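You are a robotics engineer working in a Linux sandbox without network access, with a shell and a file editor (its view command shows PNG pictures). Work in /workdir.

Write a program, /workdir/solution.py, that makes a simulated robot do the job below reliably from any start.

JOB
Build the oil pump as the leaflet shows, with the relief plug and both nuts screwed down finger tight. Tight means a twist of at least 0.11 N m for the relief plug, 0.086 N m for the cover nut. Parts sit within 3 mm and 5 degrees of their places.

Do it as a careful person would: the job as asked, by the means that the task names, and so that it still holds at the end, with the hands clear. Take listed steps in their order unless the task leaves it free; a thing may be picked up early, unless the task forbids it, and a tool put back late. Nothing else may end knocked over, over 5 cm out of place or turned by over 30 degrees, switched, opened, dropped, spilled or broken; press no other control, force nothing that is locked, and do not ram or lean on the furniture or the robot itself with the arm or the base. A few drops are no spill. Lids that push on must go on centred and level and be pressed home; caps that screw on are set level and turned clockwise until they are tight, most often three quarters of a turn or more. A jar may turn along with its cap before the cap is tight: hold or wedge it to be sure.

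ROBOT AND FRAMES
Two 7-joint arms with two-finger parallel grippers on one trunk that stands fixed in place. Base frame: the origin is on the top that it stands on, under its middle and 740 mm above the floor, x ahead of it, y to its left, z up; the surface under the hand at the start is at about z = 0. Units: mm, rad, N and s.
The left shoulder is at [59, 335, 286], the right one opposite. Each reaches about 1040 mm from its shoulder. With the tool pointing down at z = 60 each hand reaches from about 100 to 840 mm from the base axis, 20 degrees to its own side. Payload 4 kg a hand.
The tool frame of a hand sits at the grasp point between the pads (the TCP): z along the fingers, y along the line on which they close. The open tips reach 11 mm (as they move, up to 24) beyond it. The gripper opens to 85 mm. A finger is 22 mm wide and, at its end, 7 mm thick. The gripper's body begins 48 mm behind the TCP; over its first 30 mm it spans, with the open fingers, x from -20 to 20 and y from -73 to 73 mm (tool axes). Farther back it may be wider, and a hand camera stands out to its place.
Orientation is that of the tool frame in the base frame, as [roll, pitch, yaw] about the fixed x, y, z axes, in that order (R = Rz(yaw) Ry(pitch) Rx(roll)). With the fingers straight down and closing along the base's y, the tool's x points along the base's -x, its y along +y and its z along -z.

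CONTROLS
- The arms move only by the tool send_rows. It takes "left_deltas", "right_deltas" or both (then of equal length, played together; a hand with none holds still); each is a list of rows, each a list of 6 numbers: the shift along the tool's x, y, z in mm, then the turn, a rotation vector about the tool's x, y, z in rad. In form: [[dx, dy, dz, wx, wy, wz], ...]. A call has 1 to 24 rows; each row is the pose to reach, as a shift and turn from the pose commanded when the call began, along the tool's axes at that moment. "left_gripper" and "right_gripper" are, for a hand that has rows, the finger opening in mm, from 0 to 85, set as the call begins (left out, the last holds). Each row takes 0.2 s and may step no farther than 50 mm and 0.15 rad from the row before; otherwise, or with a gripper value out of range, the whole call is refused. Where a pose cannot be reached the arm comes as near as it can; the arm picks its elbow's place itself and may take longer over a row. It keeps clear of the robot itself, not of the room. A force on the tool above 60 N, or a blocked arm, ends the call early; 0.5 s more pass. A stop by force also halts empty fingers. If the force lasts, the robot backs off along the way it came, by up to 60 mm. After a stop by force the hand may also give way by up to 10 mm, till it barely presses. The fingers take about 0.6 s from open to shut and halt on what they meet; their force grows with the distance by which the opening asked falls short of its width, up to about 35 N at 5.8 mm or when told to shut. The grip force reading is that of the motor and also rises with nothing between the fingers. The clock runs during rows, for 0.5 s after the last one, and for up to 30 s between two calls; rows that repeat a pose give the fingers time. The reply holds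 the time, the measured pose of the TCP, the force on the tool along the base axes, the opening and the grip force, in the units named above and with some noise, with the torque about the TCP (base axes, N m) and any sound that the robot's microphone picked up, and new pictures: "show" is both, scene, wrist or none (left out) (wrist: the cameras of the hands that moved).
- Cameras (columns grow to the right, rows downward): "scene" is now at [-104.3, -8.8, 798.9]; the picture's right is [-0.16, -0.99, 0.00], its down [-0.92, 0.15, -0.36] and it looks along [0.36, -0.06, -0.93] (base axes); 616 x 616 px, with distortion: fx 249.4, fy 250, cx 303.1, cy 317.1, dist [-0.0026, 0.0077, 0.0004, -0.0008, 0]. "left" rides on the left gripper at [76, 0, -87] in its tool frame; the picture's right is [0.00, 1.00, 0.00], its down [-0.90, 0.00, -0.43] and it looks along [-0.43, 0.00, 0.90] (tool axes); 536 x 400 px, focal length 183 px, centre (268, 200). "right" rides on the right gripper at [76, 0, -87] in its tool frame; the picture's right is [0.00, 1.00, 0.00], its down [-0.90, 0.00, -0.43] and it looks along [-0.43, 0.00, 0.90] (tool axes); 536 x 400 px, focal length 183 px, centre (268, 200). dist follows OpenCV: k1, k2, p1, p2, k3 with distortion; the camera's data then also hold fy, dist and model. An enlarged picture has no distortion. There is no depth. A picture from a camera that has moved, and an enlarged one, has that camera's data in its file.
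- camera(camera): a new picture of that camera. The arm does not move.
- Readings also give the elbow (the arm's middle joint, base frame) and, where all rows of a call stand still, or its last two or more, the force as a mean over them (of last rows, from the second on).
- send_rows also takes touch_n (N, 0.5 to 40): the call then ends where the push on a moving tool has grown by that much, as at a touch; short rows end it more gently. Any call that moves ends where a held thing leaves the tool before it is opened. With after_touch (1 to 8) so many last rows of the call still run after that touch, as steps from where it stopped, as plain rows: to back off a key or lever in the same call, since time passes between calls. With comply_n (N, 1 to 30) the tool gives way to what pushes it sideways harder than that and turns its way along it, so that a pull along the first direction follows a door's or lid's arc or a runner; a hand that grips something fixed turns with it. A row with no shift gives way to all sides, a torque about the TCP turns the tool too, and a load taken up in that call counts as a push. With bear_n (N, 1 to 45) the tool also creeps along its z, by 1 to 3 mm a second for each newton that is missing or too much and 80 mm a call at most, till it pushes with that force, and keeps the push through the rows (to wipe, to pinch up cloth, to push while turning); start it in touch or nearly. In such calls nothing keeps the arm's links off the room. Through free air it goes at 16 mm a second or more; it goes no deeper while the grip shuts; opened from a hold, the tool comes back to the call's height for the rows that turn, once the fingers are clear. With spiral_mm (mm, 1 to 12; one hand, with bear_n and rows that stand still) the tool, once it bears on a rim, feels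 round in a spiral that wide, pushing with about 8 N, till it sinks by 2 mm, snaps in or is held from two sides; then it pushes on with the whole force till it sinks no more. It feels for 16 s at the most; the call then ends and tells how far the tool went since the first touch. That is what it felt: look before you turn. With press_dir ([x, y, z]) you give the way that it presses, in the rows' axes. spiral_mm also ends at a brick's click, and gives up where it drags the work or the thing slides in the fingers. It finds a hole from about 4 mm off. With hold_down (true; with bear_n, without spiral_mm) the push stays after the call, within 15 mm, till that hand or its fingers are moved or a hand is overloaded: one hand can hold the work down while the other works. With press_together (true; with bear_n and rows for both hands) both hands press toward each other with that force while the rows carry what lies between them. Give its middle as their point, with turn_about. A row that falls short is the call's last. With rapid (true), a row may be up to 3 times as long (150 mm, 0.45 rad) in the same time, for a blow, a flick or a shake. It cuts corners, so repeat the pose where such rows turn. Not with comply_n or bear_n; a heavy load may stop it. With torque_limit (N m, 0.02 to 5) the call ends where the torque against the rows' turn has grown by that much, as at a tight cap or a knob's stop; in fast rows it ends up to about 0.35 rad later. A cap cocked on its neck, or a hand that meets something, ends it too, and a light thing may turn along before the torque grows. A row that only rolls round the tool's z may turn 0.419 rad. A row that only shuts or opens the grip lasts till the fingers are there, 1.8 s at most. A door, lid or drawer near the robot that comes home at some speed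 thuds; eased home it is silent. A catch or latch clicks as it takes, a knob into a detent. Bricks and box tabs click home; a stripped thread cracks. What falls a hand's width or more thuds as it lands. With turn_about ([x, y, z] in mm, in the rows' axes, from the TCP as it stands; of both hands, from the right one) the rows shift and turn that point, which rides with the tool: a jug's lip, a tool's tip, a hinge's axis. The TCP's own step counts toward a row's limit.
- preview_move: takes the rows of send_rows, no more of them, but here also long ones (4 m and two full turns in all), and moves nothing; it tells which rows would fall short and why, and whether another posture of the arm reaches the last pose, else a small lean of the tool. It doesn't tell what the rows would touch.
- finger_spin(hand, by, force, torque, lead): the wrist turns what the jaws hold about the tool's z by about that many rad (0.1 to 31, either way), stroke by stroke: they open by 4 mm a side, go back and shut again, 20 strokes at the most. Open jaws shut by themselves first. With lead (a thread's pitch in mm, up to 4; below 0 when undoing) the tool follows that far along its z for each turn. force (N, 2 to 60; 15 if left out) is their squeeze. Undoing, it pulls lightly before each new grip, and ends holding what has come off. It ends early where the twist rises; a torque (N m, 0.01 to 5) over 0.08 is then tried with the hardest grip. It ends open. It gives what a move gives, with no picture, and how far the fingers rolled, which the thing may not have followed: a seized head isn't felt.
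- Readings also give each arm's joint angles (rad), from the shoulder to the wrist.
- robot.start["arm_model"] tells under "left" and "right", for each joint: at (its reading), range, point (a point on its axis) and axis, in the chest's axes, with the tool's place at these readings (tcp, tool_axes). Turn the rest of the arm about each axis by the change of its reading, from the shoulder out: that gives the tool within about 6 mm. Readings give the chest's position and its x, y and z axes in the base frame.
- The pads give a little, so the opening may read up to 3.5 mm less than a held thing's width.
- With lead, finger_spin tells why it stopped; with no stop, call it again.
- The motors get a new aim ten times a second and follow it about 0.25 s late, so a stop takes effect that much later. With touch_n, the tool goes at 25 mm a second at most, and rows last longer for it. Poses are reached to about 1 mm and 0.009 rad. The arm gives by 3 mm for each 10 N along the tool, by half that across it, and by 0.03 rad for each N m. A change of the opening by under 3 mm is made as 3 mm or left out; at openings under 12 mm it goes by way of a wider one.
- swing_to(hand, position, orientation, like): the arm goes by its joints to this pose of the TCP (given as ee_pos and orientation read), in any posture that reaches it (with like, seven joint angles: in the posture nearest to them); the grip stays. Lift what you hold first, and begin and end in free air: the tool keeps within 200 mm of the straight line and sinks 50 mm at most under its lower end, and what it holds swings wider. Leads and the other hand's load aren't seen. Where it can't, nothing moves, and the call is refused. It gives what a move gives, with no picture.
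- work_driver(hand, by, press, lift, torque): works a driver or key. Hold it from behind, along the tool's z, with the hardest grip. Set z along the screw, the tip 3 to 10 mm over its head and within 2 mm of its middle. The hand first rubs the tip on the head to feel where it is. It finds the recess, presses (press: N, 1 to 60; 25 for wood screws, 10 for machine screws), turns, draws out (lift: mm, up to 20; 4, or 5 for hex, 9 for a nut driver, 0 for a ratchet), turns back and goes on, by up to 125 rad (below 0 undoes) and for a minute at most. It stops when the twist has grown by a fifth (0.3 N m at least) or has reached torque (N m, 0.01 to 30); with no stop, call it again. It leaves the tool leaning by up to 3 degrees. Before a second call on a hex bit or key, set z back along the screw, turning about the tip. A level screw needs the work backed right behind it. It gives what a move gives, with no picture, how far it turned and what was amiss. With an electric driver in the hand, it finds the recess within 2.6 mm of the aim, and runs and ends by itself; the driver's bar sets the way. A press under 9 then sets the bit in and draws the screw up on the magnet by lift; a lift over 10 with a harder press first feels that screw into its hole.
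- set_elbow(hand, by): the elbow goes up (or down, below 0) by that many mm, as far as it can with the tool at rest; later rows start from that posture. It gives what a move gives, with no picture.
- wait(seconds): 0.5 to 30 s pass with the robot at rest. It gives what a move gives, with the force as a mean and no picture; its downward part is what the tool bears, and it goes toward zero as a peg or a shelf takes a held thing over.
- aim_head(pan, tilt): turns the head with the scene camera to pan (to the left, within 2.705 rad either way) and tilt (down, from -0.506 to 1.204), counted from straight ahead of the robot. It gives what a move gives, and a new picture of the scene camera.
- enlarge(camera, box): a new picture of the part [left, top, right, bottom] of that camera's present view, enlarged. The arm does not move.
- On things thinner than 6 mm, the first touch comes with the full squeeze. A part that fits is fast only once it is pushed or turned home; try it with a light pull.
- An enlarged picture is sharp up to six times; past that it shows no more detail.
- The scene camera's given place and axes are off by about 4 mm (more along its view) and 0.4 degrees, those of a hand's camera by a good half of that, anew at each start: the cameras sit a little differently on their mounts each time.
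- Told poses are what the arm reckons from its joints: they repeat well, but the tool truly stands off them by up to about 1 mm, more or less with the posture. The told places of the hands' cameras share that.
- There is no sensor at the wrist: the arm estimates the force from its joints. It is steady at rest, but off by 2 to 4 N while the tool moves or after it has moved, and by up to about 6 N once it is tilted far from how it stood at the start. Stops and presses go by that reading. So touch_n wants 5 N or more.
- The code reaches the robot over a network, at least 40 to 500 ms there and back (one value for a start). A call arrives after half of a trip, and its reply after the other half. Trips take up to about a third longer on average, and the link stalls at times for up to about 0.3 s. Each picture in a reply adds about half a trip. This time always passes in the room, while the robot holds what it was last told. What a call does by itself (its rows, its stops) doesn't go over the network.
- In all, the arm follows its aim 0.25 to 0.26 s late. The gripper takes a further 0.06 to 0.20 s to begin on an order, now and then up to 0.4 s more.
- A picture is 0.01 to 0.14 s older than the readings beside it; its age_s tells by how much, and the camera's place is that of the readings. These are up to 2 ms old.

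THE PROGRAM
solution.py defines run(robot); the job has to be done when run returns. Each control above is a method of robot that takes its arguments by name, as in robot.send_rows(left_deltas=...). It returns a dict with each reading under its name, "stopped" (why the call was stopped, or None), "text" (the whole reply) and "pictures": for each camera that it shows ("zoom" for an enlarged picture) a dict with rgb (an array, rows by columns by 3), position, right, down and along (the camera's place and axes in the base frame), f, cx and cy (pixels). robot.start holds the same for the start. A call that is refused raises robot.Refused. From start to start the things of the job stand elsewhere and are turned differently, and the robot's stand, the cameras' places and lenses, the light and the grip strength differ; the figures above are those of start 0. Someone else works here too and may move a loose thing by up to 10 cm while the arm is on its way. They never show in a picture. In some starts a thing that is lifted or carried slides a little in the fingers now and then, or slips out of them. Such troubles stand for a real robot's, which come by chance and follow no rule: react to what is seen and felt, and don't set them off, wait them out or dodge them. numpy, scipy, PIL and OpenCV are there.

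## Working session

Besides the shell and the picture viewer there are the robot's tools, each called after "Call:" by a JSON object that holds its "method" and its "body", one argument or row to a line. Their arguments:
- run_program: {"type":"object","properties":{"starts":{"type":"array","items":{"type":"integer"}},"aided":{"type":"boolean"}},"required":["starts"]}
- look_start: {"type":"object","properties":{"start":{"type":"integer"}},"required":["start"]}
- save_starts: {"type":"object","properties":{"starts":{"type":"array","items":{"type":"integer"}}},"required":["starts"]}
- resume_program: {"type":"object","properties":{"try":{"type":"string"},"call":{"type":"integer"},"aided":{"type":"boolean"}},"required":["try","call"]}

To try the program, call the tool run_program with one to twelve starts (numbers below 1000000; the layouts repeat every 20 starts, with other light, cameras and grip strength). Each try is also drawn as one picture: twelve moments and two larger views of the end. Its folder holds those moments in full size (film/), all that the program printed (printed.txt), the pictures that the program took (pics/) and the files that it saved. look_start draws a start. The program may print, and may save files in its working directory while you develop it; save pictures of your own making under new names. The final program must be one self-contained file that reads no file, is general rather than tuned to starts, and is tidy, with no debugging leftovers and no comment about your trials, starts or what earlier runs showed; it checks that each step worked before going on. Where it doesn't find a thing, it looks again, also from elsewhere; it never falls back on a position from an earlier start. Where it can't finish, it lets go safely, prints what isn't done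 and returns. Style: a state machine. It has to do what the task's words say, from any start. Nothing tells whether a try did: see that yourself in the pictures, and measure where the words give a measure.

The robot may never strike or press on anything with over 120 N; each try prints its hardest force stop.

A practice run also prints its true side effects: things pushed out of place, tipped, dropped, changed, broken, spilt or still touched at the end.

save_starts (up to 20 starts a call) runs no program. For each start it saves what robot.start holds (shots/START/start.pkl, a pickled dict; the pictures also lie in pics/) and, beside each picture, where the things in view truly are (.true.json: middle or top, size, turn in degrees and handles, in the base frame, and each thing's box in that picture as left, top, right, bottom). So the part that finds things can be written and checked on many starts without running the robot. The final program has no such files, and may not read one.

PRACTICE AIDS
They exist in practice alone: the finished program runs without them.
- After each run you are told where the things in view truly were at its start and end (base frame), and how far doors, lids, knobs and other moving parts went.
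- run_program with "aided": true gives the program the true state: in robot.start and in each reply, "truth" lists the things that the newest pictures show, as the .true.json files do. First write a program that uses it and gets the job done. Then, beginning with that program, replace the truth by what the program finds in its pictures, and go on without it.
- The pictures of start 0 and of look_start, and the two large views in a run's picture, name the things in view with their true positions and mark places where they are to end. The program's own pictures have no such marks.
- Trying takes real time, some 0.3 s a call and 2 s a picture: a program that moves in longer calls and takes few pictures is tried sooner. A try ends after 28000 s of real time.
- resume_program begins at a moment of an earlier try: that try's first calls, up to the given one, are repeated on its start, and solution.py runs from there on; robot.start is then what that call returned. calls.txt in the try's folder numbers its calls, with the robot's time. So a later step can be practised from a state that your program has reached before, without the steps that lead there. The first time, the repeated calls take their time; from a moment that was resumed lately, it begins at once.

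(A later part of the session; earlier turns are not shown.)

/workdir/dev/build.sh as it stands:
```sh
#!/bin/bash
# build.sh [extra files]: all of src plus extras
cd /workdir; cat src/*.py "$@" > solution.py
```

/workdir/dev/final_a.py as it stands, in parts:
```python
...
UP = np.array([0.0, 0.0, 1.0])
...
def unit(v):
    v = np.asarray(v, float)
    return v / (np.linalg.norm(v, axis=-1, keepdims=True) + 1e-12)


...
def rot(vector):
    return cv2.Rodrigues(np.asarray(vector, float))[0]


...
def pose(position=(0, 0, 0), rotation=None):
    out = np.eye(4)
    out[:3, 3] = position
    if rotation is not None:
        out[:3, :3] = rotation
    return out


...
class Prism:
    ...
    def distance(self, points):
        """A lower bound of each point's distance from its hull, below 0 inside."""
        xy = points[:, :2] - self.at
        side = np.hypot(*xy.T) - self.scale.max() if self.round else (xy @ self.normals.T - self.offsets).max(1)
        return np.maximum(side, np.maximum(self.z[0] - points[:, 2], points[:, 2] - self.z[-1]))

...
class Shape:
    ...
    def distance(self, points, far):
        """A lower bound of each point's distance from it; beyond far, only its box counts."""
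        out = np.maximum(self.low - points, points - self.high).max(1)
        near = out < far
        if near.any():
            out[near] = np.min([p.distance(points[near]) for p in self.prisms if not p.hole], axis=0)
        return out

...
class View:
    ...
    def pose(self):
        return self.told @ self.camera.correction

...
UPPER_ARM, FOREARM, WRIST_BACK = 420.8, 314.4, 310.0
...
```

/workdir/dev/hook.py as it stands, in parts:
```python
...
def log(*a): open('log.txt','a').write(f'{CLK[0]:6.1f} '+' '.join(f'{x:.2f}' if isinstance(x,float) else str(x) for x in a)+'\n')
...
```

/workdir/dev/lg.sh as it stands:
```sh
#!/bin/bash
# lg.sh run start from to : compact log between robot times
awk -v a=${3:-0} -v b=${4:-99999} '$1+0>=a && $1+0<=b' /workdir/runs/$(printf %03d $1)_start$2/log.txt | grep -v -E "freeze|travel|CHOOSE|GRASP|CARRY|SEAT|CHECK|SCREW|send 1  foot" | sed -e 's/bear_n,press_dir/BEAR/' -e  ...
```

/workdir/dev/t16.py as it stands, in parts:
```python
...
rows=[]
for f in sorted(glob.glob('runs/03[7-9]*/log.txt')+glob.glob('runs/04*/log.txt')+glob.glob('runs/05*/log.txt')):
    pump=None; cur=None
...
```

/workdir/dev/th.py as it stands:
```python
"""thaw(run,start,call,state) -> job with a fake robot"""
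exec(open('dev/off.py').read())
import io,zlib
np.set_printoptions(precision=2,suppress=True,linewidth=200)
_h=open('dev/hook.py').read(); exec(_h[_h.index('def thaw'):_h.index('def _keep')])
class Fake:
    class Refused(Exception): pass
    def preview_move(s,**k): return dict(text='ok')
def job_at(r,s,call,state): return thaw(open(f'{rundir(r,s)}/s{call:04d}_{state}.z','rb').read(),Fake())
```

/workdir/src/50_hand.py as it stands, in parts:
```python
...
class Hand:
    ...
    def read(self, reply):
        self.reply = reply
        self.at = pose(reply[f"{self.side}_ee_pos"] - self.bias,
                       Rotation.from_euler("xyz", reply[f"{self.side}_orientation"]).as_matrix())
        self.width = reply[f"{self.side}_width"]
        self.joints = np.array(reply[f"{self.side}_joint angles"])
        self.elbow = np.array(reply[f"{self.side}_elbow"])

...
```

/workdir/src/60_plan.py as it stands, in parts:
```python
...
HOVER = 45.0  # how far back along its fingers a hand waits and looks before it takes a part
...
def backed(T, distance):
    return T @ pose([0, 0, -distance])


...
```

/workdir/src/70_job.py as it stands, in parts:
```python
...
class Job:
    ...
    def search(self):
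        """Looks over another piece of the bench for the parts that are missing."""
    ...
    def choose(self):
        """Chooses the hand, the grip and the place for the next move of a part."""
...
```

Call:
{"method": "run_program", "body": {
  "starts": [206,209,210,216,203,218,211,213,214,202]
}}

```text
start 206: the program ran to its end; ended at 2023 s after 925 calls; force stops 0; side effects: op nut1 on the floor; picture: runs/051_start206/film.png
truly, at the start (base frame, mm): drive gear middle [330.0, 391.0, 43.0], turned -72.0 degrees; idler gear middle [395.0, 358.0, 13.0], turned 90.0 degrees; relief plunger middle [124.0, 72.0, 10.0], turned -37.0 degrees; relief spring middle [107.0, 186.0, 16.0], turned -52.0 degrees; pump cover middle [387.0, 231.0, 14.0], turned -61.0 degrees; relief plug middle [273.0, -147.0, 11.0], turned 70.0 degrees; cover nut middle [157.0, -210.0, 6.0], turned -74.0 degrees; leaflet middle [430.0, -88.0, 133.0], turned -83.0 degrees; oil filter middle [580.0, 530.0, 55.0], turned -90.0 degrees; engine oil bottle middle [570.0, 650.0, 112.0], turned -82.0 degrees; relief valve holder middle [167.0, -68.0, 11.0], turned -83.0 degrees; pump gear holder middle [195.0, 345.0, 13.0], turned -90.0 degrees
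truly, at the end (base frame, mm): drive gear middle [200.0, 147.0, 61.0], turned 147.0 degrees; idler gear middle [200.0, 113.0, 45.0], turned 15.0 degrees; pump cover middle [200.0, 130.0, 71.0], turned -90.0 degrees; relief plug middle [266.0, 130.0, 82.0], turned -88.0 degrees
Trouble: the left hand was stopped on its way: stopped in row 6 (left hand): the held thing left the tool; the commanded pose is now the measured one
Trouble: the relief plunger is not where it was
Trouble: the right hand was stopped on its way: stopped in row 13 (right hand): the held thing left the tool; the commanded pose is now the measured one
Trouble: the fingers did not close on the relief plunger
Trouble: the left hand was stopped on its way: stopped in row 5 (left hand): the held thing left the tool; the commanded pose is now the measured one
Trouble: the left hand was stopped on its way: stopped in row 12 (left hand): the arm was blocked (forearm on something outside); the commanded pose is now the measured one
Trouble: the right hand was stopped on its way: stopped in row 7 (right hand): the held thing left the tool; the commanded pose is now the measured one
Trouble: the left hand was stopped on its way: stopped in row 8 (left hand): the held thing left the tool; the commanded pose is now the measured one
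Trouble: the left hand was stopped on its way: stopped in row 8 (left hand): the held thing left the tool; the commanded pose is now the measured one
Not done: cover nut.
clock 2020 views 234 real 2003

start 209: the program ran to its end; ended at 1558 s after 532 calls; force stops 0; side effects: none; picture: runs/051_start209/film.png
truly, at the start (base frame, mm): drive gear middle [334.0, 230.0, 43.0], turned 134.0 degrees; idler gear middle [380.0, 400.0, 13.0], turned -82.0 degrees; relief plunger middle [76.0, 44.0, 10.0], turned -158.0 degrees; relief spring middle [315.0, 120.0, 16.0], turned 11.0 degrees; pump cover middle [351.0, 531.0, 14.0], turned 111.0 degrees; relief plug middle [266.0, 176.0, 23.0], turned 68.0 degrees; cover nut middle [100.0, 199.0, 8.0], turned 114.0 degrees; cover nut middle [284.0, -79.0, 6.0], turned -172.0 degrees; leaflet middle [496.0, 120.0, 133.0], turned -93.0 degrees; relief valve holder middle [195.0, 15.0, 11.0], turned -90.0 degrees; pump gear holder middle [195.0, 445.0, 13.0], turned -90.0 degrees; oil filter middle [580.0, 630.0, 55.0], turned -90.0 degrees; engine oil bottle middle [570.0, 750.0, 112.0], turned -82.0 degrees
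truly, at the end (base frame, mm): drive gear middle [200.0, 247.0, 61.0], turned 153.0 degrees; idler gear middle [200.0, 213.0, 45.0], turned -134.0 degrees; relief spring middle [266.0, 229.0, 54.0], turned 38.0 degrees; pump cover middle [200.0, 230.0, 71.0], turned -90.0 degrees; relief plug middle [266.0, 230.0, 82.0], turned 107.0 degrees; cover nut middle [176.0, 282.0, 71.0], turned 156.0 degrees; cover nut middle [224.0, 178.0, 71.0], turned -158.0 degrees; pump gear holder middle [195.0, 445.0, 13.0], turned -90.0 degrees
Trouble: the relief spring is not home
Trouble: there is no way to take the cover nut as it lies
Trouble: there is no way to take the cover nut as it lies
Trouble: there is no way to take the cover nut as it lies
Trouble: there is no way to take the cover nut as it lies
The pump is built.
clock 1558 views 113 real 1591

start 210: the program ran to its end; ended at 1433 s after 519 calls; force stops 0; side effects: none; picture: runs/051_start210/film.png
truly, at the start (base frame, mm): drive gear middle [322.0, 161.0, 53.0], turned -27.0 degrees; idler gear middle [194.0, 133.0, 13.0], turned -117.0 degrees; relief plunger middle [457.0, -179.0, 10.0], turned -162.0 degrees; relief spring middle [199.0, -150.0, 16.0], turned 178.0 degrees; pump cover middle [601.0, 189.0, 14.0], turned 25.0 degrees; relief plug middle [307.0, -181.0, 11.0], turned -104.0 degrees; cover nut middle [458.0, -122.0, 6.0], turned -113.0 degrees; cover nut middle [361.0, -130.0, 18.0], turned -144.0 degrees; leaflet middle [624.0, -165.0, 133.0], turned -87.0 degrees; relief valve holder middle [295.0, -285.0, 11.0], turned -90.0 degrees; pump gear holder middle [297.0, 151.0, 13.0], turned -85.0 degrees; oil filter middle [680.0, 330.0, 55.0], turned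 -90.0 degrees
truly, at the end (base frame, mm): drive gear middle [300.0, -53.0, 61.0], turned -36.0 degrees; idler gear middle [300.0, -87.0, 45.0], turned -162.0 degrees; relief plunger middle [366.0, -70.0, 28.0], turned -157.0 degrees; relief spring middle [366.0, -70.0, 54.0], turned 151.0 degrees; pump cover middle [299.0, -70.0, 71.0], turned -90.0 degrees; relief plug middle [366.0, -70.0, 82.0], turned -89.0 degrees; cover nut middle [324.0, -122.0, 71.0], turned -115.0 degrees; cover nut middle [276.0, -18.0, 71.0], turned 169.0 degrees
Trouble: the right hand was stopped on its way: stopped in row 8 (right hand): the held thing left the tool; the commanded pose is now the measured one
Trouble: the relief plug is not in its seat
Trouble: there is no way to take the relief plug as it lies
Trouble: the right hand was stopped on its way: stopped in row 6 (right hand): the held thing left the tool; the commanded pose is now the measured one
The pump is built.
clock 1433 views 119 real 1519

start 216: the program ran to its end; ended at 1069 s after 341 calls; force stops 0; side effects: none; picture: runs/051_start216/film.png
truly, at the start (base frame, mm): drive gear middle [227.0, 210.0, 43.0], turned -17.0 degrees; idler gear middle [447.0, 163.0, 13.0], turned 107.0 degrees; relief plunger middle [351.0, -4.0, 10.0], turned 133.0 degrees; relief spring middle [382.0, -228.0, 16.0], turned -163.0 degrees; pump cover middle [517.0, 304.0, 14.0], turned -153.0 degrees; relief plug middle [226.0, -160.0, 11.0], turned -77.0 degrees; cover nut middle [140.0, -93.0, 16.0], turned -94.0 degrees; cover nut middle [222.0, 156.0, 6.0], turned 8.0 degrees; leaflet middle [595.0, -70.0, 133.0], turned -92.0 degrees; oil filter middle [680.0, 530.0, 55.0], turned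 -90.0 degrees; pump gear holder middle [295.0, 345.0, 13.0], turned -90.0 degrees; engine oil bottle middle [670.0, 650.0, 112.0], turned -82.0 degrees
truly, at the end (base frame, mm): drive gear middle [300.0, 147.0, 61.0], turned -21.0 degrees; idler gear middle [300.0, 113.0, 45.0], turned 110.0 degrees; relief plunger middle [366.0, 130.0, 28.0], turned 152.0 degrees; pump cover middle [300.0, 129.0, 71.0], turned -90.0 degrees; relief plug middle [366.0, 130.0, 82.0], turned 30.0 degrees; cover nut middle [324.0, 78.0, 71.0], turned -55.0 degrees; cover nut middle [276.0, 182.0, 71.0], turned -12.0 degrees
The pump is built.
clock 1069 views 74 real 1130

start 203: the program ran to its end; ended at 1312 s after 474 calls; force stops 0; side effects: none; picture: runs/051_start203/film.png
truly, at the start (base frame, mm): drive gear middle [221.0, -193.0, 43.0], turned 60.0 degrees; idler gear middle [147.0, -58.0, 13.0], turned -161.0 degrees; relief plunger middle [426.0, -181.0, 10.0], turned 152.0 degrees; relief spring middle [353.0, -147.0, 28.0], turned -82.0 degrees; pump cover middle [422.0, 90.0, 14.0], turned 39.0 degrees; relief plug middle [375.0, -204.0, 23.0], turned -40.0 degrees; cover nut middle [361.0, -68.0, 6.0], turned -52.0 degrees; leaflet middle [594.0, -357.0, 133.0], turned -82.0 degrees; oil filter middle [680.0, 230.0, 55.0], turned -90.0 degrees; relief valve holder middle [295.0, -385.0, 11.0], turned -90.0 degrees; engine oil bottle middle [670.0, 350.0, 112.0], turned -82.0 degrees; brake cleaner can middle [680.0, -700.0, 108.0], turned -70.0 degrees
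truly, at the end (base frame, mm): drive gear middle [300.0, -153.0, 61.0], turned 65.0 degrees; relief plunger middle [366.0, -170.0, 28.0], turned 150.0 degrees; relief spring middle [366.0, -170.0, 54.0], turned 118.0 degrees; pump cover middle [299.0, -170.0, 71.0], turned -90.0 degrees; relief plug middle [366.0, -170.0, 82.0], turned 1.0 degrees; cover nut middle [324.0, -222.0, 71.0], turned -86.0 degrees; cover nut middle [276.0, -118.0, 71.0], turned -71.0 degrees
Trouble: there is no way to take the relief spring as it lies
Trouble: there is no way to take the relief spring as it lies
Trouble: the pump cover is not where it was
The pump is built.
clock 1312 views 111 real 1406

start 218: the program ran to its end; ended at 1415 s after 423 calls; force stops 0; side effects: none; picture: runs/051_start218/film.png
truly, at the start (base frame, mm): drive gear middle [348.0, 402.0, 19.0], turned -92.0 degrees; idler gear middle [253.0, 477.0, 23.0], turned -123.0 degrees; relief plunger middle [355.0, 305.0, 10.0], turned 72.0 degrees; relief spring middle [199.0, -113.0, 6.0], turned -10.0 degrees; pump cover middle [421.0, 462.0, 14.0], turned -102.0 degrees; relief plug middle [327.0, 237.0, 23.0], turned -1.0 degrees; cover nut middle [378.0, 206.0, 6.0], turned 29.0 degrees; cover nut middle [253.0, -156.0, 6.0], turned -34.0 degrees; engine oil bottle middle [620.0, 700.0, 112.0], turned -82.0 degrees; oil filter middle [630.0, 580.0, 55.0], turned -90.0 degrees; leaflet middle [552.0, 143.0, 133.0], turned -84.0 degrees; relief valve holder middle [164.0, -3.0, 11.0], turned -100.0 degrees; pump gear holder middle [217.0, 423.0, 13.0], turned -83.0 degrees; copper grease can middle [620.0, 930.0, 108.0], turned -105.0 degrees
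truly, at the end (base frame, mm): drive gear middle [250.0, 197.0, 61.0], turned -150.0 degrees; idler gear middle [250.0, 163.0, 45.0], turned 167.0 degrees; relief plunger middle [316.0, 180.0, 28.0], turned 43.0 degrees; pump cover middle [251.0, 179.0, 71.0], turned -90.0 degrees; relief plug middle [316.0, 180.0, 82.0], turned 3.0 degrees; cover nut middle [226.0, 232.0, 71.0], turned -36.0 degrees; cover nut middle [274.0, 128.0, 71.0], turned -24.0 degrees; pump gear holder middle [217.0, 423.0, 13.0], turned -83.0 degrees
Trouble: the pump cover is not where it was
The pump is built.
clock 1415 views 93 real 1382

start 211: the program ran to its end; ended at 1262 s after 426 calls; force stops 0; side effects: none; picture: runs/051_start211/film.png
truly, at the start (base frame, mm): drive gear middle [508.0, 480.0, 43.0], turned -105.0 degrees; idler gear middle [392.0, 167.0, 19.0], turned 72.0 degrees; relief plunger middle [252.0, 348.0, 10.0], turned -73.0 degrees; relief spring middle [199.0, 60.0, 16.0], turned 90.0 degrees; pump cover middle [662.0, 195.0, 14.0], turned 63.0 degrees; relief plug middle [152.0, 191.0, 21.0], turned 45.0 degrees; cover nut middle [438.0, 245.0, 8.0], turned 131.0 degrees; cover nut middle [188.0, 1.0, 6.0], turned -162.0 degrees; leaflet middle [426.0, -66.0, 133.0], turned -142.0 degrees; pump gear holder middle [411.0, 452.0, 13.0], turned -150.0 degrees; relief valve holder middle [87.0, 148.0, 11.0], turned -149.0 degrees
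truly, at the end (base frame, mm): drive gear middle [316.0, 245.0, 61.0], turned -141.0 degrees; idler gear middle [292.0, 222.0, 45.0], turned 104.0 degrees; relief plunger middle [351.0, 187.0, 28.0], turned -101.0 degrees; pump cover middle [304.0, 233.0, 71.0], turned -135.0 degrees; relief plug middle [351.0, 187.0, 82.0], turned 32.0 degrees; cover nut middle [324.0, 287.0, 71.0], turned 137.0 degrees; cover nut middle [284.0, 180.0, 71.0], turned -148.0 degrees; brake cleaner can middle [198.0, -410.0, 108.0], turned -115.0 degrees
The pump is built.
clock 1262 views 97 real 1331

start 213: the program ran to its end; ended at 1283 s after 425 calls; force stops 0; side effects: none; picture: runs/051_start213/film.png
truly, at the start (base frame, mm): drive gear middle [152.0, -219.0, 43.0], turned -173.0 degrees; idler gear middle [194.0, -56.0, 13.0], turned 77.0 degrees; relief plunger middle [226.0, -254.0, 10.0], turned -6.0 degrees; relief spring middle [446.0, -417.0, 26.0], turned 129.0 degrees; pump cover middle [180.0, 133.0, 14.0], turned -163.0 degrees; relief plug middle [614.0, -417.0, 11.0], turned -70.0 degrees; cover nut middle [336.0, -259.0, 18.0], turned -147.0 degrees; cover nut middle [582.0, -391.0, 6.0], turned 34.0 degrees; leaflet middle [653.0, -117.0, 133.0], turned -37.0 degrees; relief valve holder middle [416.0, -413.0, 11.0], turned -11.0 degrees
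truly, at the end (base frame, mm): drive gear middle [321.0, -179.0, 61.0], turned -150.0 degrees; relief spring middle [378.0, -144.0, 54.0], turned -165.0 degrees; pump cover middle [333.0, -191.0, 71.0], turned -46.0 degrees; relief plug middle [379.0, -144.0, 82.0], turned -28.0 degrees; cover nut middle [279.0, -171.0, 71.0], turned -70.0 degrees; cover nut middle [386.0, -211.0, 71.0], turned 52.0 degrees; engine oil bottle middle [226.0, 438.0, 112.0], turned -37.0 degrees; copper grease can middle [64.0, 601.0, 108.0], turned -60.0 degrees; brake fluid bottle middle [0.0, 679.0, 88.0], turned -45.0 degrees; oil filter middle [318.0, 361.0, 55.0], turned -45.0 degrees
The pump is built.
clock 1282 views 117 real 1381

start 214: the program ran to its end; ended at 1139 s after 344 calls; force stops 0; side effects: none; picture: runs/051_start214/film.png
truly, at the start (base frame, mm): drive gear middle [349.0, 157.0, 43.0], turned -169.0 degrees; idler gear middle [313.0, 421.0, 23.0], turned -153.0 degrees; relief plunger middle [80.0, 101.0, 10.0], turned 99.0 degrees; relief spring middle [188.0, -32.0, 16.0], turned 103.0 degrees; pump cover middle [438.0, 399.0, 14.0], turned -7.0 degrees; relief plug middle [145.0, 35.0, 11.0], turned 19.0 degrees; cover nut middle [190.0, 229.0, 6.0], turned 91.0 degrees; cover nut middle [340.0, -30.0, 16.0], turned -64.0 degrees; engine oil bottle middle [620.0, 650.0, 112.0], turned -82.0 degrees; oil filter middle [630.0, 530.0, 55.0], turned -90.0 degrees; leaflet middle [556.0, -102.0, 133.0], turned -93.0 degrees; relief valve holder middle [316.0, -97.0, 11.0], turned -110.0 degrees; copper grease can middle [620.0, 880.0, 108.0], turned -105.0 degrees; pump gear holder middle [282.0, 346.0, 13.0], turned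 -95.0 degrees
truly, at the end (base frame, mm): drive gear middle [250.0, 147.0, 61.0], turned -165.0 degrees; idler gear middle [250.0, 113.0, 45.0], turned 111.0 degrees; pump cover middle [250.0, 130.0, 71.0], turned -90.0 degrees; relief plug middle [316.0, 130.0, 82.0], turned 0.0 degrees; cover nut middle [226.0, 182.0, 71.0], turned 95.0 degrees; cover nut middle [274.0, 78.0, 71.0], turned -25.0 degrees
The pump is built.
clock 1139 views 75 real 1171

start 202: the program ran to its end; ended at 1375 s after 520 calls; force stops 0; side effects: none; picture: runs/051_start202/film.png
truly, at the start (base frame, mm): drive gear middle [266.0, -237.0, 55.0], turned 78.0 degrees; idler gear middle [184.0, -84.0, 23.0], turned 99.0 degrees; relief plunger middle [445.0, -118.0, 10.0], turned 62.0 degrees; relief spring middle [149.0, -450.0, 6.0], turned 73.0 degrees; pump cover middle [393.0, 22.0, 14.0], turned -136.0 degrees; relief plug middle [312.0, -374.0, 21.0], turned 102.0 degrees; cover nut middle [397.0, -286.0, 6.0], turned 116.0 degrees; cover nut middle [432.0, -384.0, 6.0], turned 102.0 degrees; relief valve holder middle [246.0, -416.0, 11.0], turned -107.0 degrees; leaflet middle [613.0, -266.0, 133.0], turned -87.0 degrees; pump gear holder middle [203.0, 1.0, 13.0], turned -118.0 degrees
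truly, at the end (base frame, mm): drive gear middle [300.0, -153.0, 61.0], turned 88.0 degrees; relief plunger middle [366.0, -170.0, 29.0], turned 32.0 degrees; pump cover middle [300.0, -170.0, 71.0], turned -91.0 degrees; relief plug middle [366.0, -170.0, 82.0], turned 139.0 degrees; cover nut middle [276.0, -118.0, 71.0], turned 137.0 degrees; cover nut middle [324.0, -222.0, 71.0], turned 125.0 degrees; relief valve holder middle [246.0, -416.0, 11.0], turned -107.0 degrees
Trouble: the relief plunger is not home
Trouble: the relief plunger is not where it was
Trouble: the relief plunger is not home
Trouble: the relief spring is not home
Trouble: the right hand was stopped on its way: stopped in row 9 (right hand): the held thing left the tool; the commanded pose is now the measured one
Trouble: the cover nut is not where it was
The pump is built.
clock 1375 views 126 real 1472
```

```bash
cd /workdir && grep -E "TROUBLE|plan|left the tool|leant|thud|blocked|SET_DOWN" runs/051_start206/log.txt | grep -v "TROUBLE carry" | sed -e 's/  */ /g' -e 's/err \[[^]]*\] \[[^]]*\]//' | cut -c1-210; grep -B8 "send.*blocked" runs/051_start206/log.txt | sed -e 's/  */ /g' | cut -c1-300; python - <<'E'
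import glob,re,numpy as np
R=[]
for f in glob.glob('runs/051*/log.txt'):
    for l in open(f):
        m=re.search(r'travel (\w+) (\w+) \[(.*?)\] \[(.*?)\] \[(.*?)\] \[(.*?)\] off (\d+)',l)
        if m:
            e=np.array(m[6].split(),float); R.append((int(m[7]),np.hypot(e[0]+60,e[1]),f[9:17],m[1],m[2],m[3],m[4],' '.join(m[5].split()[:3]),m[6]))
off=np.array([r[0] for r in R]); print(len(R),np.percentile(off,[50,75,90,97,99,100]))
for r in sorted([r for r in R if r[4] in('CARRY','GRASP','FIND','CHECK','CALIBRATE') and '560' not in r[6]],key=lambda r:r[1])[:8]: print(r)
E
sed -i "s#glob.glob('runs/03\[7-9\]\*/log.txt')+glob.glob('runs/04\*/log.txt')+##" dev/t16.py; python dev/t16.py
```

```text
 298.6 plan left seat gear [330.11 391.59 43. ] t0 lean 0.00 w 12 26.00 tips 42.00
 316.4 send 17 foot [-179.14 85.95 45.76]  w 0.00 F [ 0.9 1.7 -1.5] stopped in row 6 (left hand): the held thing left the tool
 356.2 plan right STAGE gear [257.34 346.64 19.79] t90 lean 31.28 w 12 26.00 tips 50.75
 389.4 SET_DOWN drive gear right
 407.9 plan right seat gear [ 259.41 -279.32 43. ] t0 lean 15.00 w 12 26.00 tips 42.53
 444.8 plan left seat gear [395.03 358.56 12.5 ] t0 lean 0.00 w 38.40 52.40 tips 15.00
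 494.2 plan left seat plunger [124.04 72.39 10. ] t0 lean 0.00 w 14 28.00 tips 14.50
 500.9 TROUBLE grasp Trouble('the relief plunger is not where it was')
 537.7 plan right STAGE plunger [36.3 66.39 10. ] t0 lean 30.00 w 14 28.00 tips 4.57
 585.7 !! heard thud
 587.2 send 13 foot [134.12 4.91 102.91]  w 0.00 F [-2.3 -1.3 0.3] stopped in row 13 (right hand): the held thing left the tool
 624.5 plan left STAGE plunger [290.27 10.62 7.03] t90 lean 0.17 w 14 28.00 tips -0.50
 668.5 SET_DOWN relief plunger left
 691.0 plan right STAGE plunger [540.42 319.84 7.02] t90 lean 59.90 w 14 28.00 tips 5.42
 720.1 SET_DOWN relief plunger right
 742.0 plan left seat plunger [ 220.67 -198.77 10. ] t0 lean 0.00 w 14 28.00 tips 14.50
 772.6 TROUBLE grasp Trouble('the fingers did not close on the relief plunger')
 810.6 plan left seat plunger [ 221.13 -201.77 10. ] t0 lean 0.00 w 14 28.00 tips 14.50
 844.6 send 19 foot [271.77 30.42 40.72]  w 0.00 F [0.3 0. 0.1] stopped in row 5 (left hand): the held thing left the tool
 879.6 plan left STAGE plunger [ 222.17 -220.55 7.02] t90 lean 0.13 w 14 28.00 tips -0.50
 918.4 SET_DOWN relief plunger left
 935.7 plan left STAGE plunger [459.24 399.59 7.03] t90 lean 60.17 w 14 28.00 tips 4.58
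 940.7 send 15 at [499.5 341.1 98.3]  w 28.30 F [-0.8 2.3 -2.1] stopped in row 12 (left hand): the arm was blocked (forearm on something outside) the left forearm leant on something, up to 63 N: hardest press o
 940.7 TROUBLE grasp Trouble('the left hand was stopped on its way: stopped in row 12 (left hand): the arm was blocked (forearm on something outside); the commanded pose is now the measured one')
 953.5 plan left STAGE plunger [459.24 399.59 7.03] t90 lean 0.17 w 14 28.00 tips -0.50
 971.2 SET_DOWN relief plunger left
 987.8 plan left STAGE plunger [460.76 399.65 7.02] t90 lean 59.90 w 14 28.00 tips 5.42
1007.0 SET_DOWN relief plunger left
1023.6 plan left seat plunger [380.09 439.79 10. ] t0 lean 0.00 w 14 28.00 tips 14.50
1074.7 plan right seat spring [106.87 186.5 16. ] t0 lean 0.00 w 13 27.00 tips 20.00
1121.7 plan right seat plug [ 272.82 -146.42 10.4 ] t0 lean 0.00 w 22 36.00 tips 10.60
1133.9 send 18 foot [166.19 69.2 59.17]  w 0.00 F [ 0.2 -1. -1.1] stopped in row 7 (right hand): the held thing left the tool hardest press of base, trunk or arm so far: 62 N stops so far: 1
1166.9 plan right STAGE plug [ 247.08 -110.98 14.08] t150 lean 24.04 w 22 36.00 tips 2.79
1191.0 SET_DOWN relief plug right
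1212.3 plan left STAGE plug [ 223.05 -205.86 11.08] t90 lean 0.66 w 25.40 39.40 tips 3.10
1243.3 !! heard thud
1244.9 send 16 foot [204.94 106.46 127.26]  w 0.00 F [ 0.3 -0.9 0.3] stopped in row 8 (left hand): the held thing left the tool hardest press of base, trunk or arm so far: 62 N stops so far: 1
1278.8 plan right STAGE plug [ 252.37 -127.39 10.4 ] t180 lean 15.00 w 22 36.00 tips 13.18
1304.8 SET_DOWN relief plug right
1328.4 plan left STAGE plug [612.99 33.74 11.39] t91 lean 45.68 w 25.40 39.40 tips 2.43
1363.5 SET_DOWN relief plug left
1380.1 plan left seat plug [421.52 439.87 10.4 ] t0 lean 0.00 w 22 36.00 tips 10.60
1538.5 plan left seat cover [387. 231.97 14. ] t0 lean 0.00 w 26 40.00 tips 11.50
1576.8 plan left seat nut [ 156.5 -209.37 6. ] t0 lean 0.00 w 13.10 27.10 tips 3.35
1802.9 plan left STAGE nut [88.83 18.62 6. ] t0 lean 30.00 w 16.80 30.80 tips 3.57
1838.9 SET_DOWN cover nut left
1862.8 plan left STAGE nut [580.9 0.55 6. ] t0 lean 15.00 w 13.10 27.10 tips 2.98
1881.9 !! heard thud, thud
1883.4 !! heard thud
1883.4 send 12 foot [126.61 381.3 184.82]  w 0.00 F [ 2. -1.4 0.1] stopped in row 8 (left hand): the held thing left the tool heard: thud hardest press of base, trunk or arm so far: 62 N stops so far: 1
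 921.4 send 1 foot [-278.52 255.32 6.98] err [-0.02 -0.46 0.31] [-0.32 0.08 -0.04] w 22.40 F [-0.6 -0.2 -0.2] 
 926.8 travel left FIND [460. 400. 73.] [483. 361. 144.] [ 0.01 0.47 0.12 1.83 -0.08 0.85 1.2 ] [250. 334. 661.] off 14
 930.9 travel left FIND [483. 361. 144.] [500. 423. 143.] [ 0.15 0.55 0.54 1.75 -0.35 0.94 0.01] [282. 302. 642.] off 77
 935.7 travel left FIND [500. 423. 143.] [438. 440. 143.] [ 0.39 0.55 0.98 1.95 -0.57 0.94 -1.23] [272. 251. 641.] off 141
 935.7 spot 110 plunger [460. 400. 7.] 2.00 -> plunger [459.24 399.59 7.03] t90 0.74
 935.7 CHOOSE relief plunger left
 935.7 plan left STAGE plunger [459.24 399.59 7.03] t90 lean 60.17 w 14 28.00 tips 4.58
 935.7 GRASP relief plunger left
 940.7 send 15 at [499.5 341.1 98.3] err [ 40.23 5.86 -35.24] [-0.44 -2.35 -0.86] w 28.30 F [-0.8 2.3 -2.1] stopped in row 12 (left hand): the arm was blocked (forearm on something outside) the left forearm leant on something, up to 63 N: hardest press of base, trunk or arm so far: 62 N stops so far
996 [ 37.    73.   120.   246.   329.05 384.  ]
(359, np.float64(50.635955604688654), 'start209', 'left', 'CHECK', '266. 231. 149.', '266. 155. 204.', '-1.38 -0.89 -1.16', '-10.   8. 548.')
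(372, np.float64(55.036351623268054), 'start209', 'left', 'CHECK', '266. 230. 150.', '266. 156. 205.', '-1.41 -0.92 -1.14', ' -5.  -2. 536.')
(75, np.float64(61.91122676865643), 'start209', 'right', 'CARRY', ' 95. 168.  27.', '287.  47.  40.', '1.77 1.06 0.36', ' -7.  32. 490.')
(124, np.float64(68.11754546370561), 'start218', 'left', 'CARRY', '370. 400.  34.', ' 406. -201.   82.', '1.77 1.12 0.61', ' -8. -44. 467.')
(128, np.float64(84.69356528095862), 'start206', 'right', 'FIND', ' 67. 165. 149.', '129. 149. 149.', '1.93 0.67 0.82', '-27. -78. 612.')
(329, np.float64(93.5200513259055), 'start209', 'left', 'CHECK', '266. 155. 204.', '266. 231. 213.', '-1.48 -0.76 -1.09', ' 25.  39. 588.')
(338, np.float64(96.13532129243653), 'start209', 'left', 'CHECK', '266. 156. 205.', '266. 231. 214.', '-1.5 -0.78 -1.07', ' 31.  31. 581.')
(138, np.float64(106.16967551989597), 'start218', 'left', 'GRASP', '250. 197. 220.', ' 255. -156.   73.', '1.64 0.87 0.79', ' 46.   6. 553.')
(-300, 100) 1 stray>2: 0 max 1.5 not twist: 0 min elbow to mast 107 j3 0.33
(-250, 200) 1 stray>2: 0 max 1.0 not twist: 0 min elbow to mast 115 j3 0.45
(-250, 300) 1 stray>2: 0 max 1.2 not twist: 0 min elbow to mast 251 j3 0.41
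(-200, 200) 3 stray>2: 0 max 2.0 not twist: 0 min elbow to mast 124 j3 0.42
(-200, 300) 2 stray>2: 0 max 1.2 not twist: 0 min elbow to mast 171 j3 0.43
(-150, 200) 1 stray>2: 0 max 1.1 not twist: 0 min elbow to mast 285 j3 0.74
(-150, 300) 1 stray>2: 0 max 0.7 not twist: 0 min elbow to mast 170 j3 0.46
(0, 200) 1 stray>2: 0 max 1.5 not twist: 0 min elbow to mast 191 j3 0.54
(50, 200) 2 stray>2: 0 max 1.1 not twist: 0 min elbow to mast 369 j3 1.09
(50, 300) 2 stray>2: 0 max 1.3 not twist: 0 min elbow to mast 239 j3 0.74
(100, 200) 3 stray>2: 0 max 1.8 not twist: 0 min elbow to mast 224 j3 1.06
(100, 300) 3 stray>2: 0 max 1.1 not twist: 0 min elbow to mast 244 j3 0.85
(150, 200) 2 stray>2: 0 max 1.0 not twist: 0 min elbow to mast 198 j3 1.02
(150, 300) 2 stray>2: 0 max 0.9 not twist: 0 min elbow to mast 282 j3 0.57
(200, 200) 1 stray>2: 0 max 1.2 not twist: 0 min elbow to mast 582 j3 1.68
(200, 300) 2 stray>2: 0 max 1.4 not twist: 0 min elbow to mast 241 j3 0.96
(250, 300) 1 stray>2: 0 max 1.4 not twist: 0 min elbow to mast 598 j3 1.59
```

```bash
cd /workdir && ls runs/051_start206/ | grep -E "choose" | tr '\n' ' '; grep -E "^ *(93[0-9]|94[0-9])\.. " runs/051_start206/calls.txt | head -0; awk '$2>930 && $2<945' runs/051_start206/calls.txt | tr '\n' ';'; dev/lg.sh 51 206 742 775 200; dev/lg.sh 47 161 494 560 200 | head -12
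```

```text
s0146_choose.z s0175_choose.z s0202_choose.z s0224_choose.z s0249_choose.z s0274_choose.z s0305_choose.z s0336_choose.z s0363_choose.z s0393_choose.z s0425_choose.z s0457_choose.z s0463_choose.z s0489_choose.z s0511_choose.z s0546_choose.z s0571_choose.z s0597_choose.z s0619_choose.z s0649_choose.z s0677_choose.z s0709_choose.z s0739_choose.z s0761_choose.z s0792_choose.z s0820_choose.z 450 930.9 s send_rows;451 930.9 s enlarge;452 931.0 s enlarge;453 931.4 s preview_move;454 935.7 s send_rows;455 935.8 s enlarge;456 935.9 s enlarge;457 936.7 s enlarge;458 937.0 s preview_move;459 940.7 s send_rows;460 940.9 s preview_move;461 944.8 s send_rows; 742.0 spot 95 plunger [220. -200. 10.] 2.00 -> plunger [220.67 -198.77 10. ] t0 0.79
 742.0 plan left seat plunger [220.67 -198.77 10. ] t0 lean 0.00 w 14 28.00 tips 14.50
 755.2 swing right [0.6 -0.37 1.06 1.56 0.33 1.75 1.39] -> [-0.88 -0.08 0.08 1.54 0. 1.68 1.86] 4.60
 761.3 swing left [-0.82 -0.08 0.14 1.54 0.01 1.68 1.86] -> [0.98 0.41 -0.01 1.05 0.01 1.69 0.01] 6.10
 767.2 hover 98 0.91 [-0.5 0.09 -0.11] [0.17 -0.01 -0. ]
 770.3 send 8 touch_n at [219.9 -200. 40.3] w 28.30 F [2. -0.4 2. ] 
 771.4 send 1 at [220.2 -201.1 42.9] w 0.00 F [1. -2. 4.6] 
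 772.6 TROUBLE grasp Trouble('the fingers did not close on the relief plunger')
 772.6 RECOVER relief plunger left
 503.4 hover 69 0.71 [0.11 -0.77 -0.13] [0.01 -0.12 -0.21]
 506.7 send 8 touch_n at [411.8 -76.2 34.5] w 36.40 F [-0.2 0.4 2.5] 
 507.9 send 1 at [411.8 -76.2 34.6] w 0.00 F [-0.1 0.3 2.5] 
 509.2 TROUBLE grasp Trouble('the fingers did not close on the relief plug')
 509.2 RECOVER relief plug left
 519.8 swing left [0.39 -0.26 1.03 1.57 0.22 1.71 1.55] -> [-0.9 -0.08 0.06 1.54 0.01 1.68 1.86] 4.10
 524.1 spots 70 [('plung', 433, -155, 1.0)]
 535.7 spot 71 plunger [433.22 -155.85 12. ] 1.00 -> plug [432.99 -154.03 10.4 ] t0 0.65
 535.7 plan right seat plug [432.99 -154.03 10.4 ] t0 lean 0.00 w 22 36.00 tips 10.60
 550.2 hover 74 0.80 [0.29 -0.1 -0.13] [0.47 0.15 -0.09]
 553.5 send 8 touch_n at [433.84 -154.53 35.5 ] w 36.40 F [0.3 0.7 0.5] 
 554.8 send 1 at [433.94 -154.53 35.6 ] w 22.10 F [0.4 0.7 0.6] 
```

```bash
cd /workdir && cat > dev/t17.py <<'E'
exec(open('dev/th.py').read())
j=job_at(51,206,457,'choose'); j.choose(); p=j.plan; h=p.hand; b=j.bench
print(p.grasp, b.leaflet.pose)
for T in (backed(p.grasp,HOVER), backed(p.grasp,HOVER)@pose([40.23,5.86,-35.24]), p.grasp):
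    wrist=T[:3,3]-WRIST_BACK*T[:3,2]; span=np.linalg.norm(wrist-h.shoulder); line=(wrist-h.shoulder)/span; along=(span**2+UPPER_ARM**2-FOREARM**2)/(2*span)
    for sw in (-0.9,-0.5,0,0.5,0.9):
        e=h.shoulder+along*line+np.sqrt(max(UPPER_ARM**2-along**2,1))*rot(line*sw)@unit(UP-line*line[2])
        print(sw,wrist.round(),e.round(),b.leaflet.distance(np.linspace(wrist,e,8),300).round())
E
dev/build.sh; python dev/t17.py; grep -A3 "TROUBLE grasp.*forearm" runs/051_start206/log.txt | cut -c1-200; python - <<'E'
import glob,re,numpy as np
R=[]
for f in glob.glob('runs/051*/log.txt'):
    for l in open(f):
        m=re.search(r'travel (\w+) (GRASP|CARRY) \[(.*?)\] \[(.*?)\] \[(.*?)\] \[(.*?)\] off (\d+)',l)
        if m and '560' not in m[4]: R.append(int(m[7]))
print(len(R),np.percentile(R,[50,75,90,97,99,100]))
E
```

```text
[[ -0.25   0.87  -0.43 469.76]
 [  0.43   0.5    0.75 381.22]
 [  0.87   0.    -0.5   23.49]
 [  0.     0.     0.     1.  ]] [[  0.99   0.     0.12 429.  ]
 [  0.12  -0.    -0.99 -86.49]
 [ -0.     1.    -0.     0.  ]
 [  0.     0.     0.     1.  ]]
-0.9 [623. 114. 200.] [476. 342. 358.] [119. 102.  85.  71. 106. 141. 176. 211.]
-0.5 [623. 114. 200.] [460. 282. 410.] [119.  99.  79.  58.  73. 100. 126. 153.]
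0 [623. 114. 200.] [428. 191. 434.] [119.  93.  66.  40.  30.  71. 112. 153.]
0.5 [623. 114. 200.] [389. 102. 410.] [119.  86.  52.  19.  44.  89. 133. 178.]
0.9 [623. 114. 200.] [360.  47. 358.] [119.  81.  42.   4.  43.  87. 132. 176.]
-0.9 [633. 108. 252.] [469. 339. 388.] [129. 109.  90.  71. 102. 137. 173. 208.]
-0.5 [633. 108. 252.] [450. 283. 439.] [129. 106.  83.  59.  71.  98. 126. 154.]
0 [633. 108. 252.] [416. 194. 463.] [129.  99.  70.  41.  54.  96. 137. 179.]
0.5 [633. 108. 252.] [380. 107. 439.] [129.  93.  57.  23.  67. 112. 157. 202.]
0.9 [633. 108. 252.] [355.  52. 388.] [129.  88.  48.  21.  65. 109. 153. 197.]
-0.9 [603. 148. 178.] [475. 374. 354.] [104.  89.  75. 105. 140. 174. 208. 243.]
-0.5 [603. 148. 178.] [463. 308. 409.] [104.  87.  69.  78. 103. 128. 153. 178.]
0 [603. 148. 178.] [433. 207. 435.] [104.  81.  57.  36.  47.  67. 107. 148.]
0.5 [603. 148. 178.] [394. 109. 409.] [104.  74.  43.  13.  41.  85. 129. 173.]
0.9 [603. 148. 178.] [362.  49. 354.] [104.  68.  32.  -4.  40.  83. 127. 171.]
 940.7 TROUBLE grasp Trouble('the left hand was stopped on its way: stopped in row 12 (left hand): the arm was blocked (forearm on something outside); the commanded pose is now the measured one')
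 940.7 RECOVER relief plunger left
 948.4    travel left RECOVER [500. 341.  98.] [219. 560. 429.] [ 0.8  -0.51  1.03  1.57  0.45  1.83  1.19] [-74. 481. 655.] off 216
 953.5    swing left [ 0.8  -0.51  1.03  1.57  0.45  1.83  1.19] -> [-0.91 -0.08  0.05  1.54  0.    1.68  1.87] 5.10
234 [ 48.    80.75 124.7  227.19 330.67 371.  ]
```

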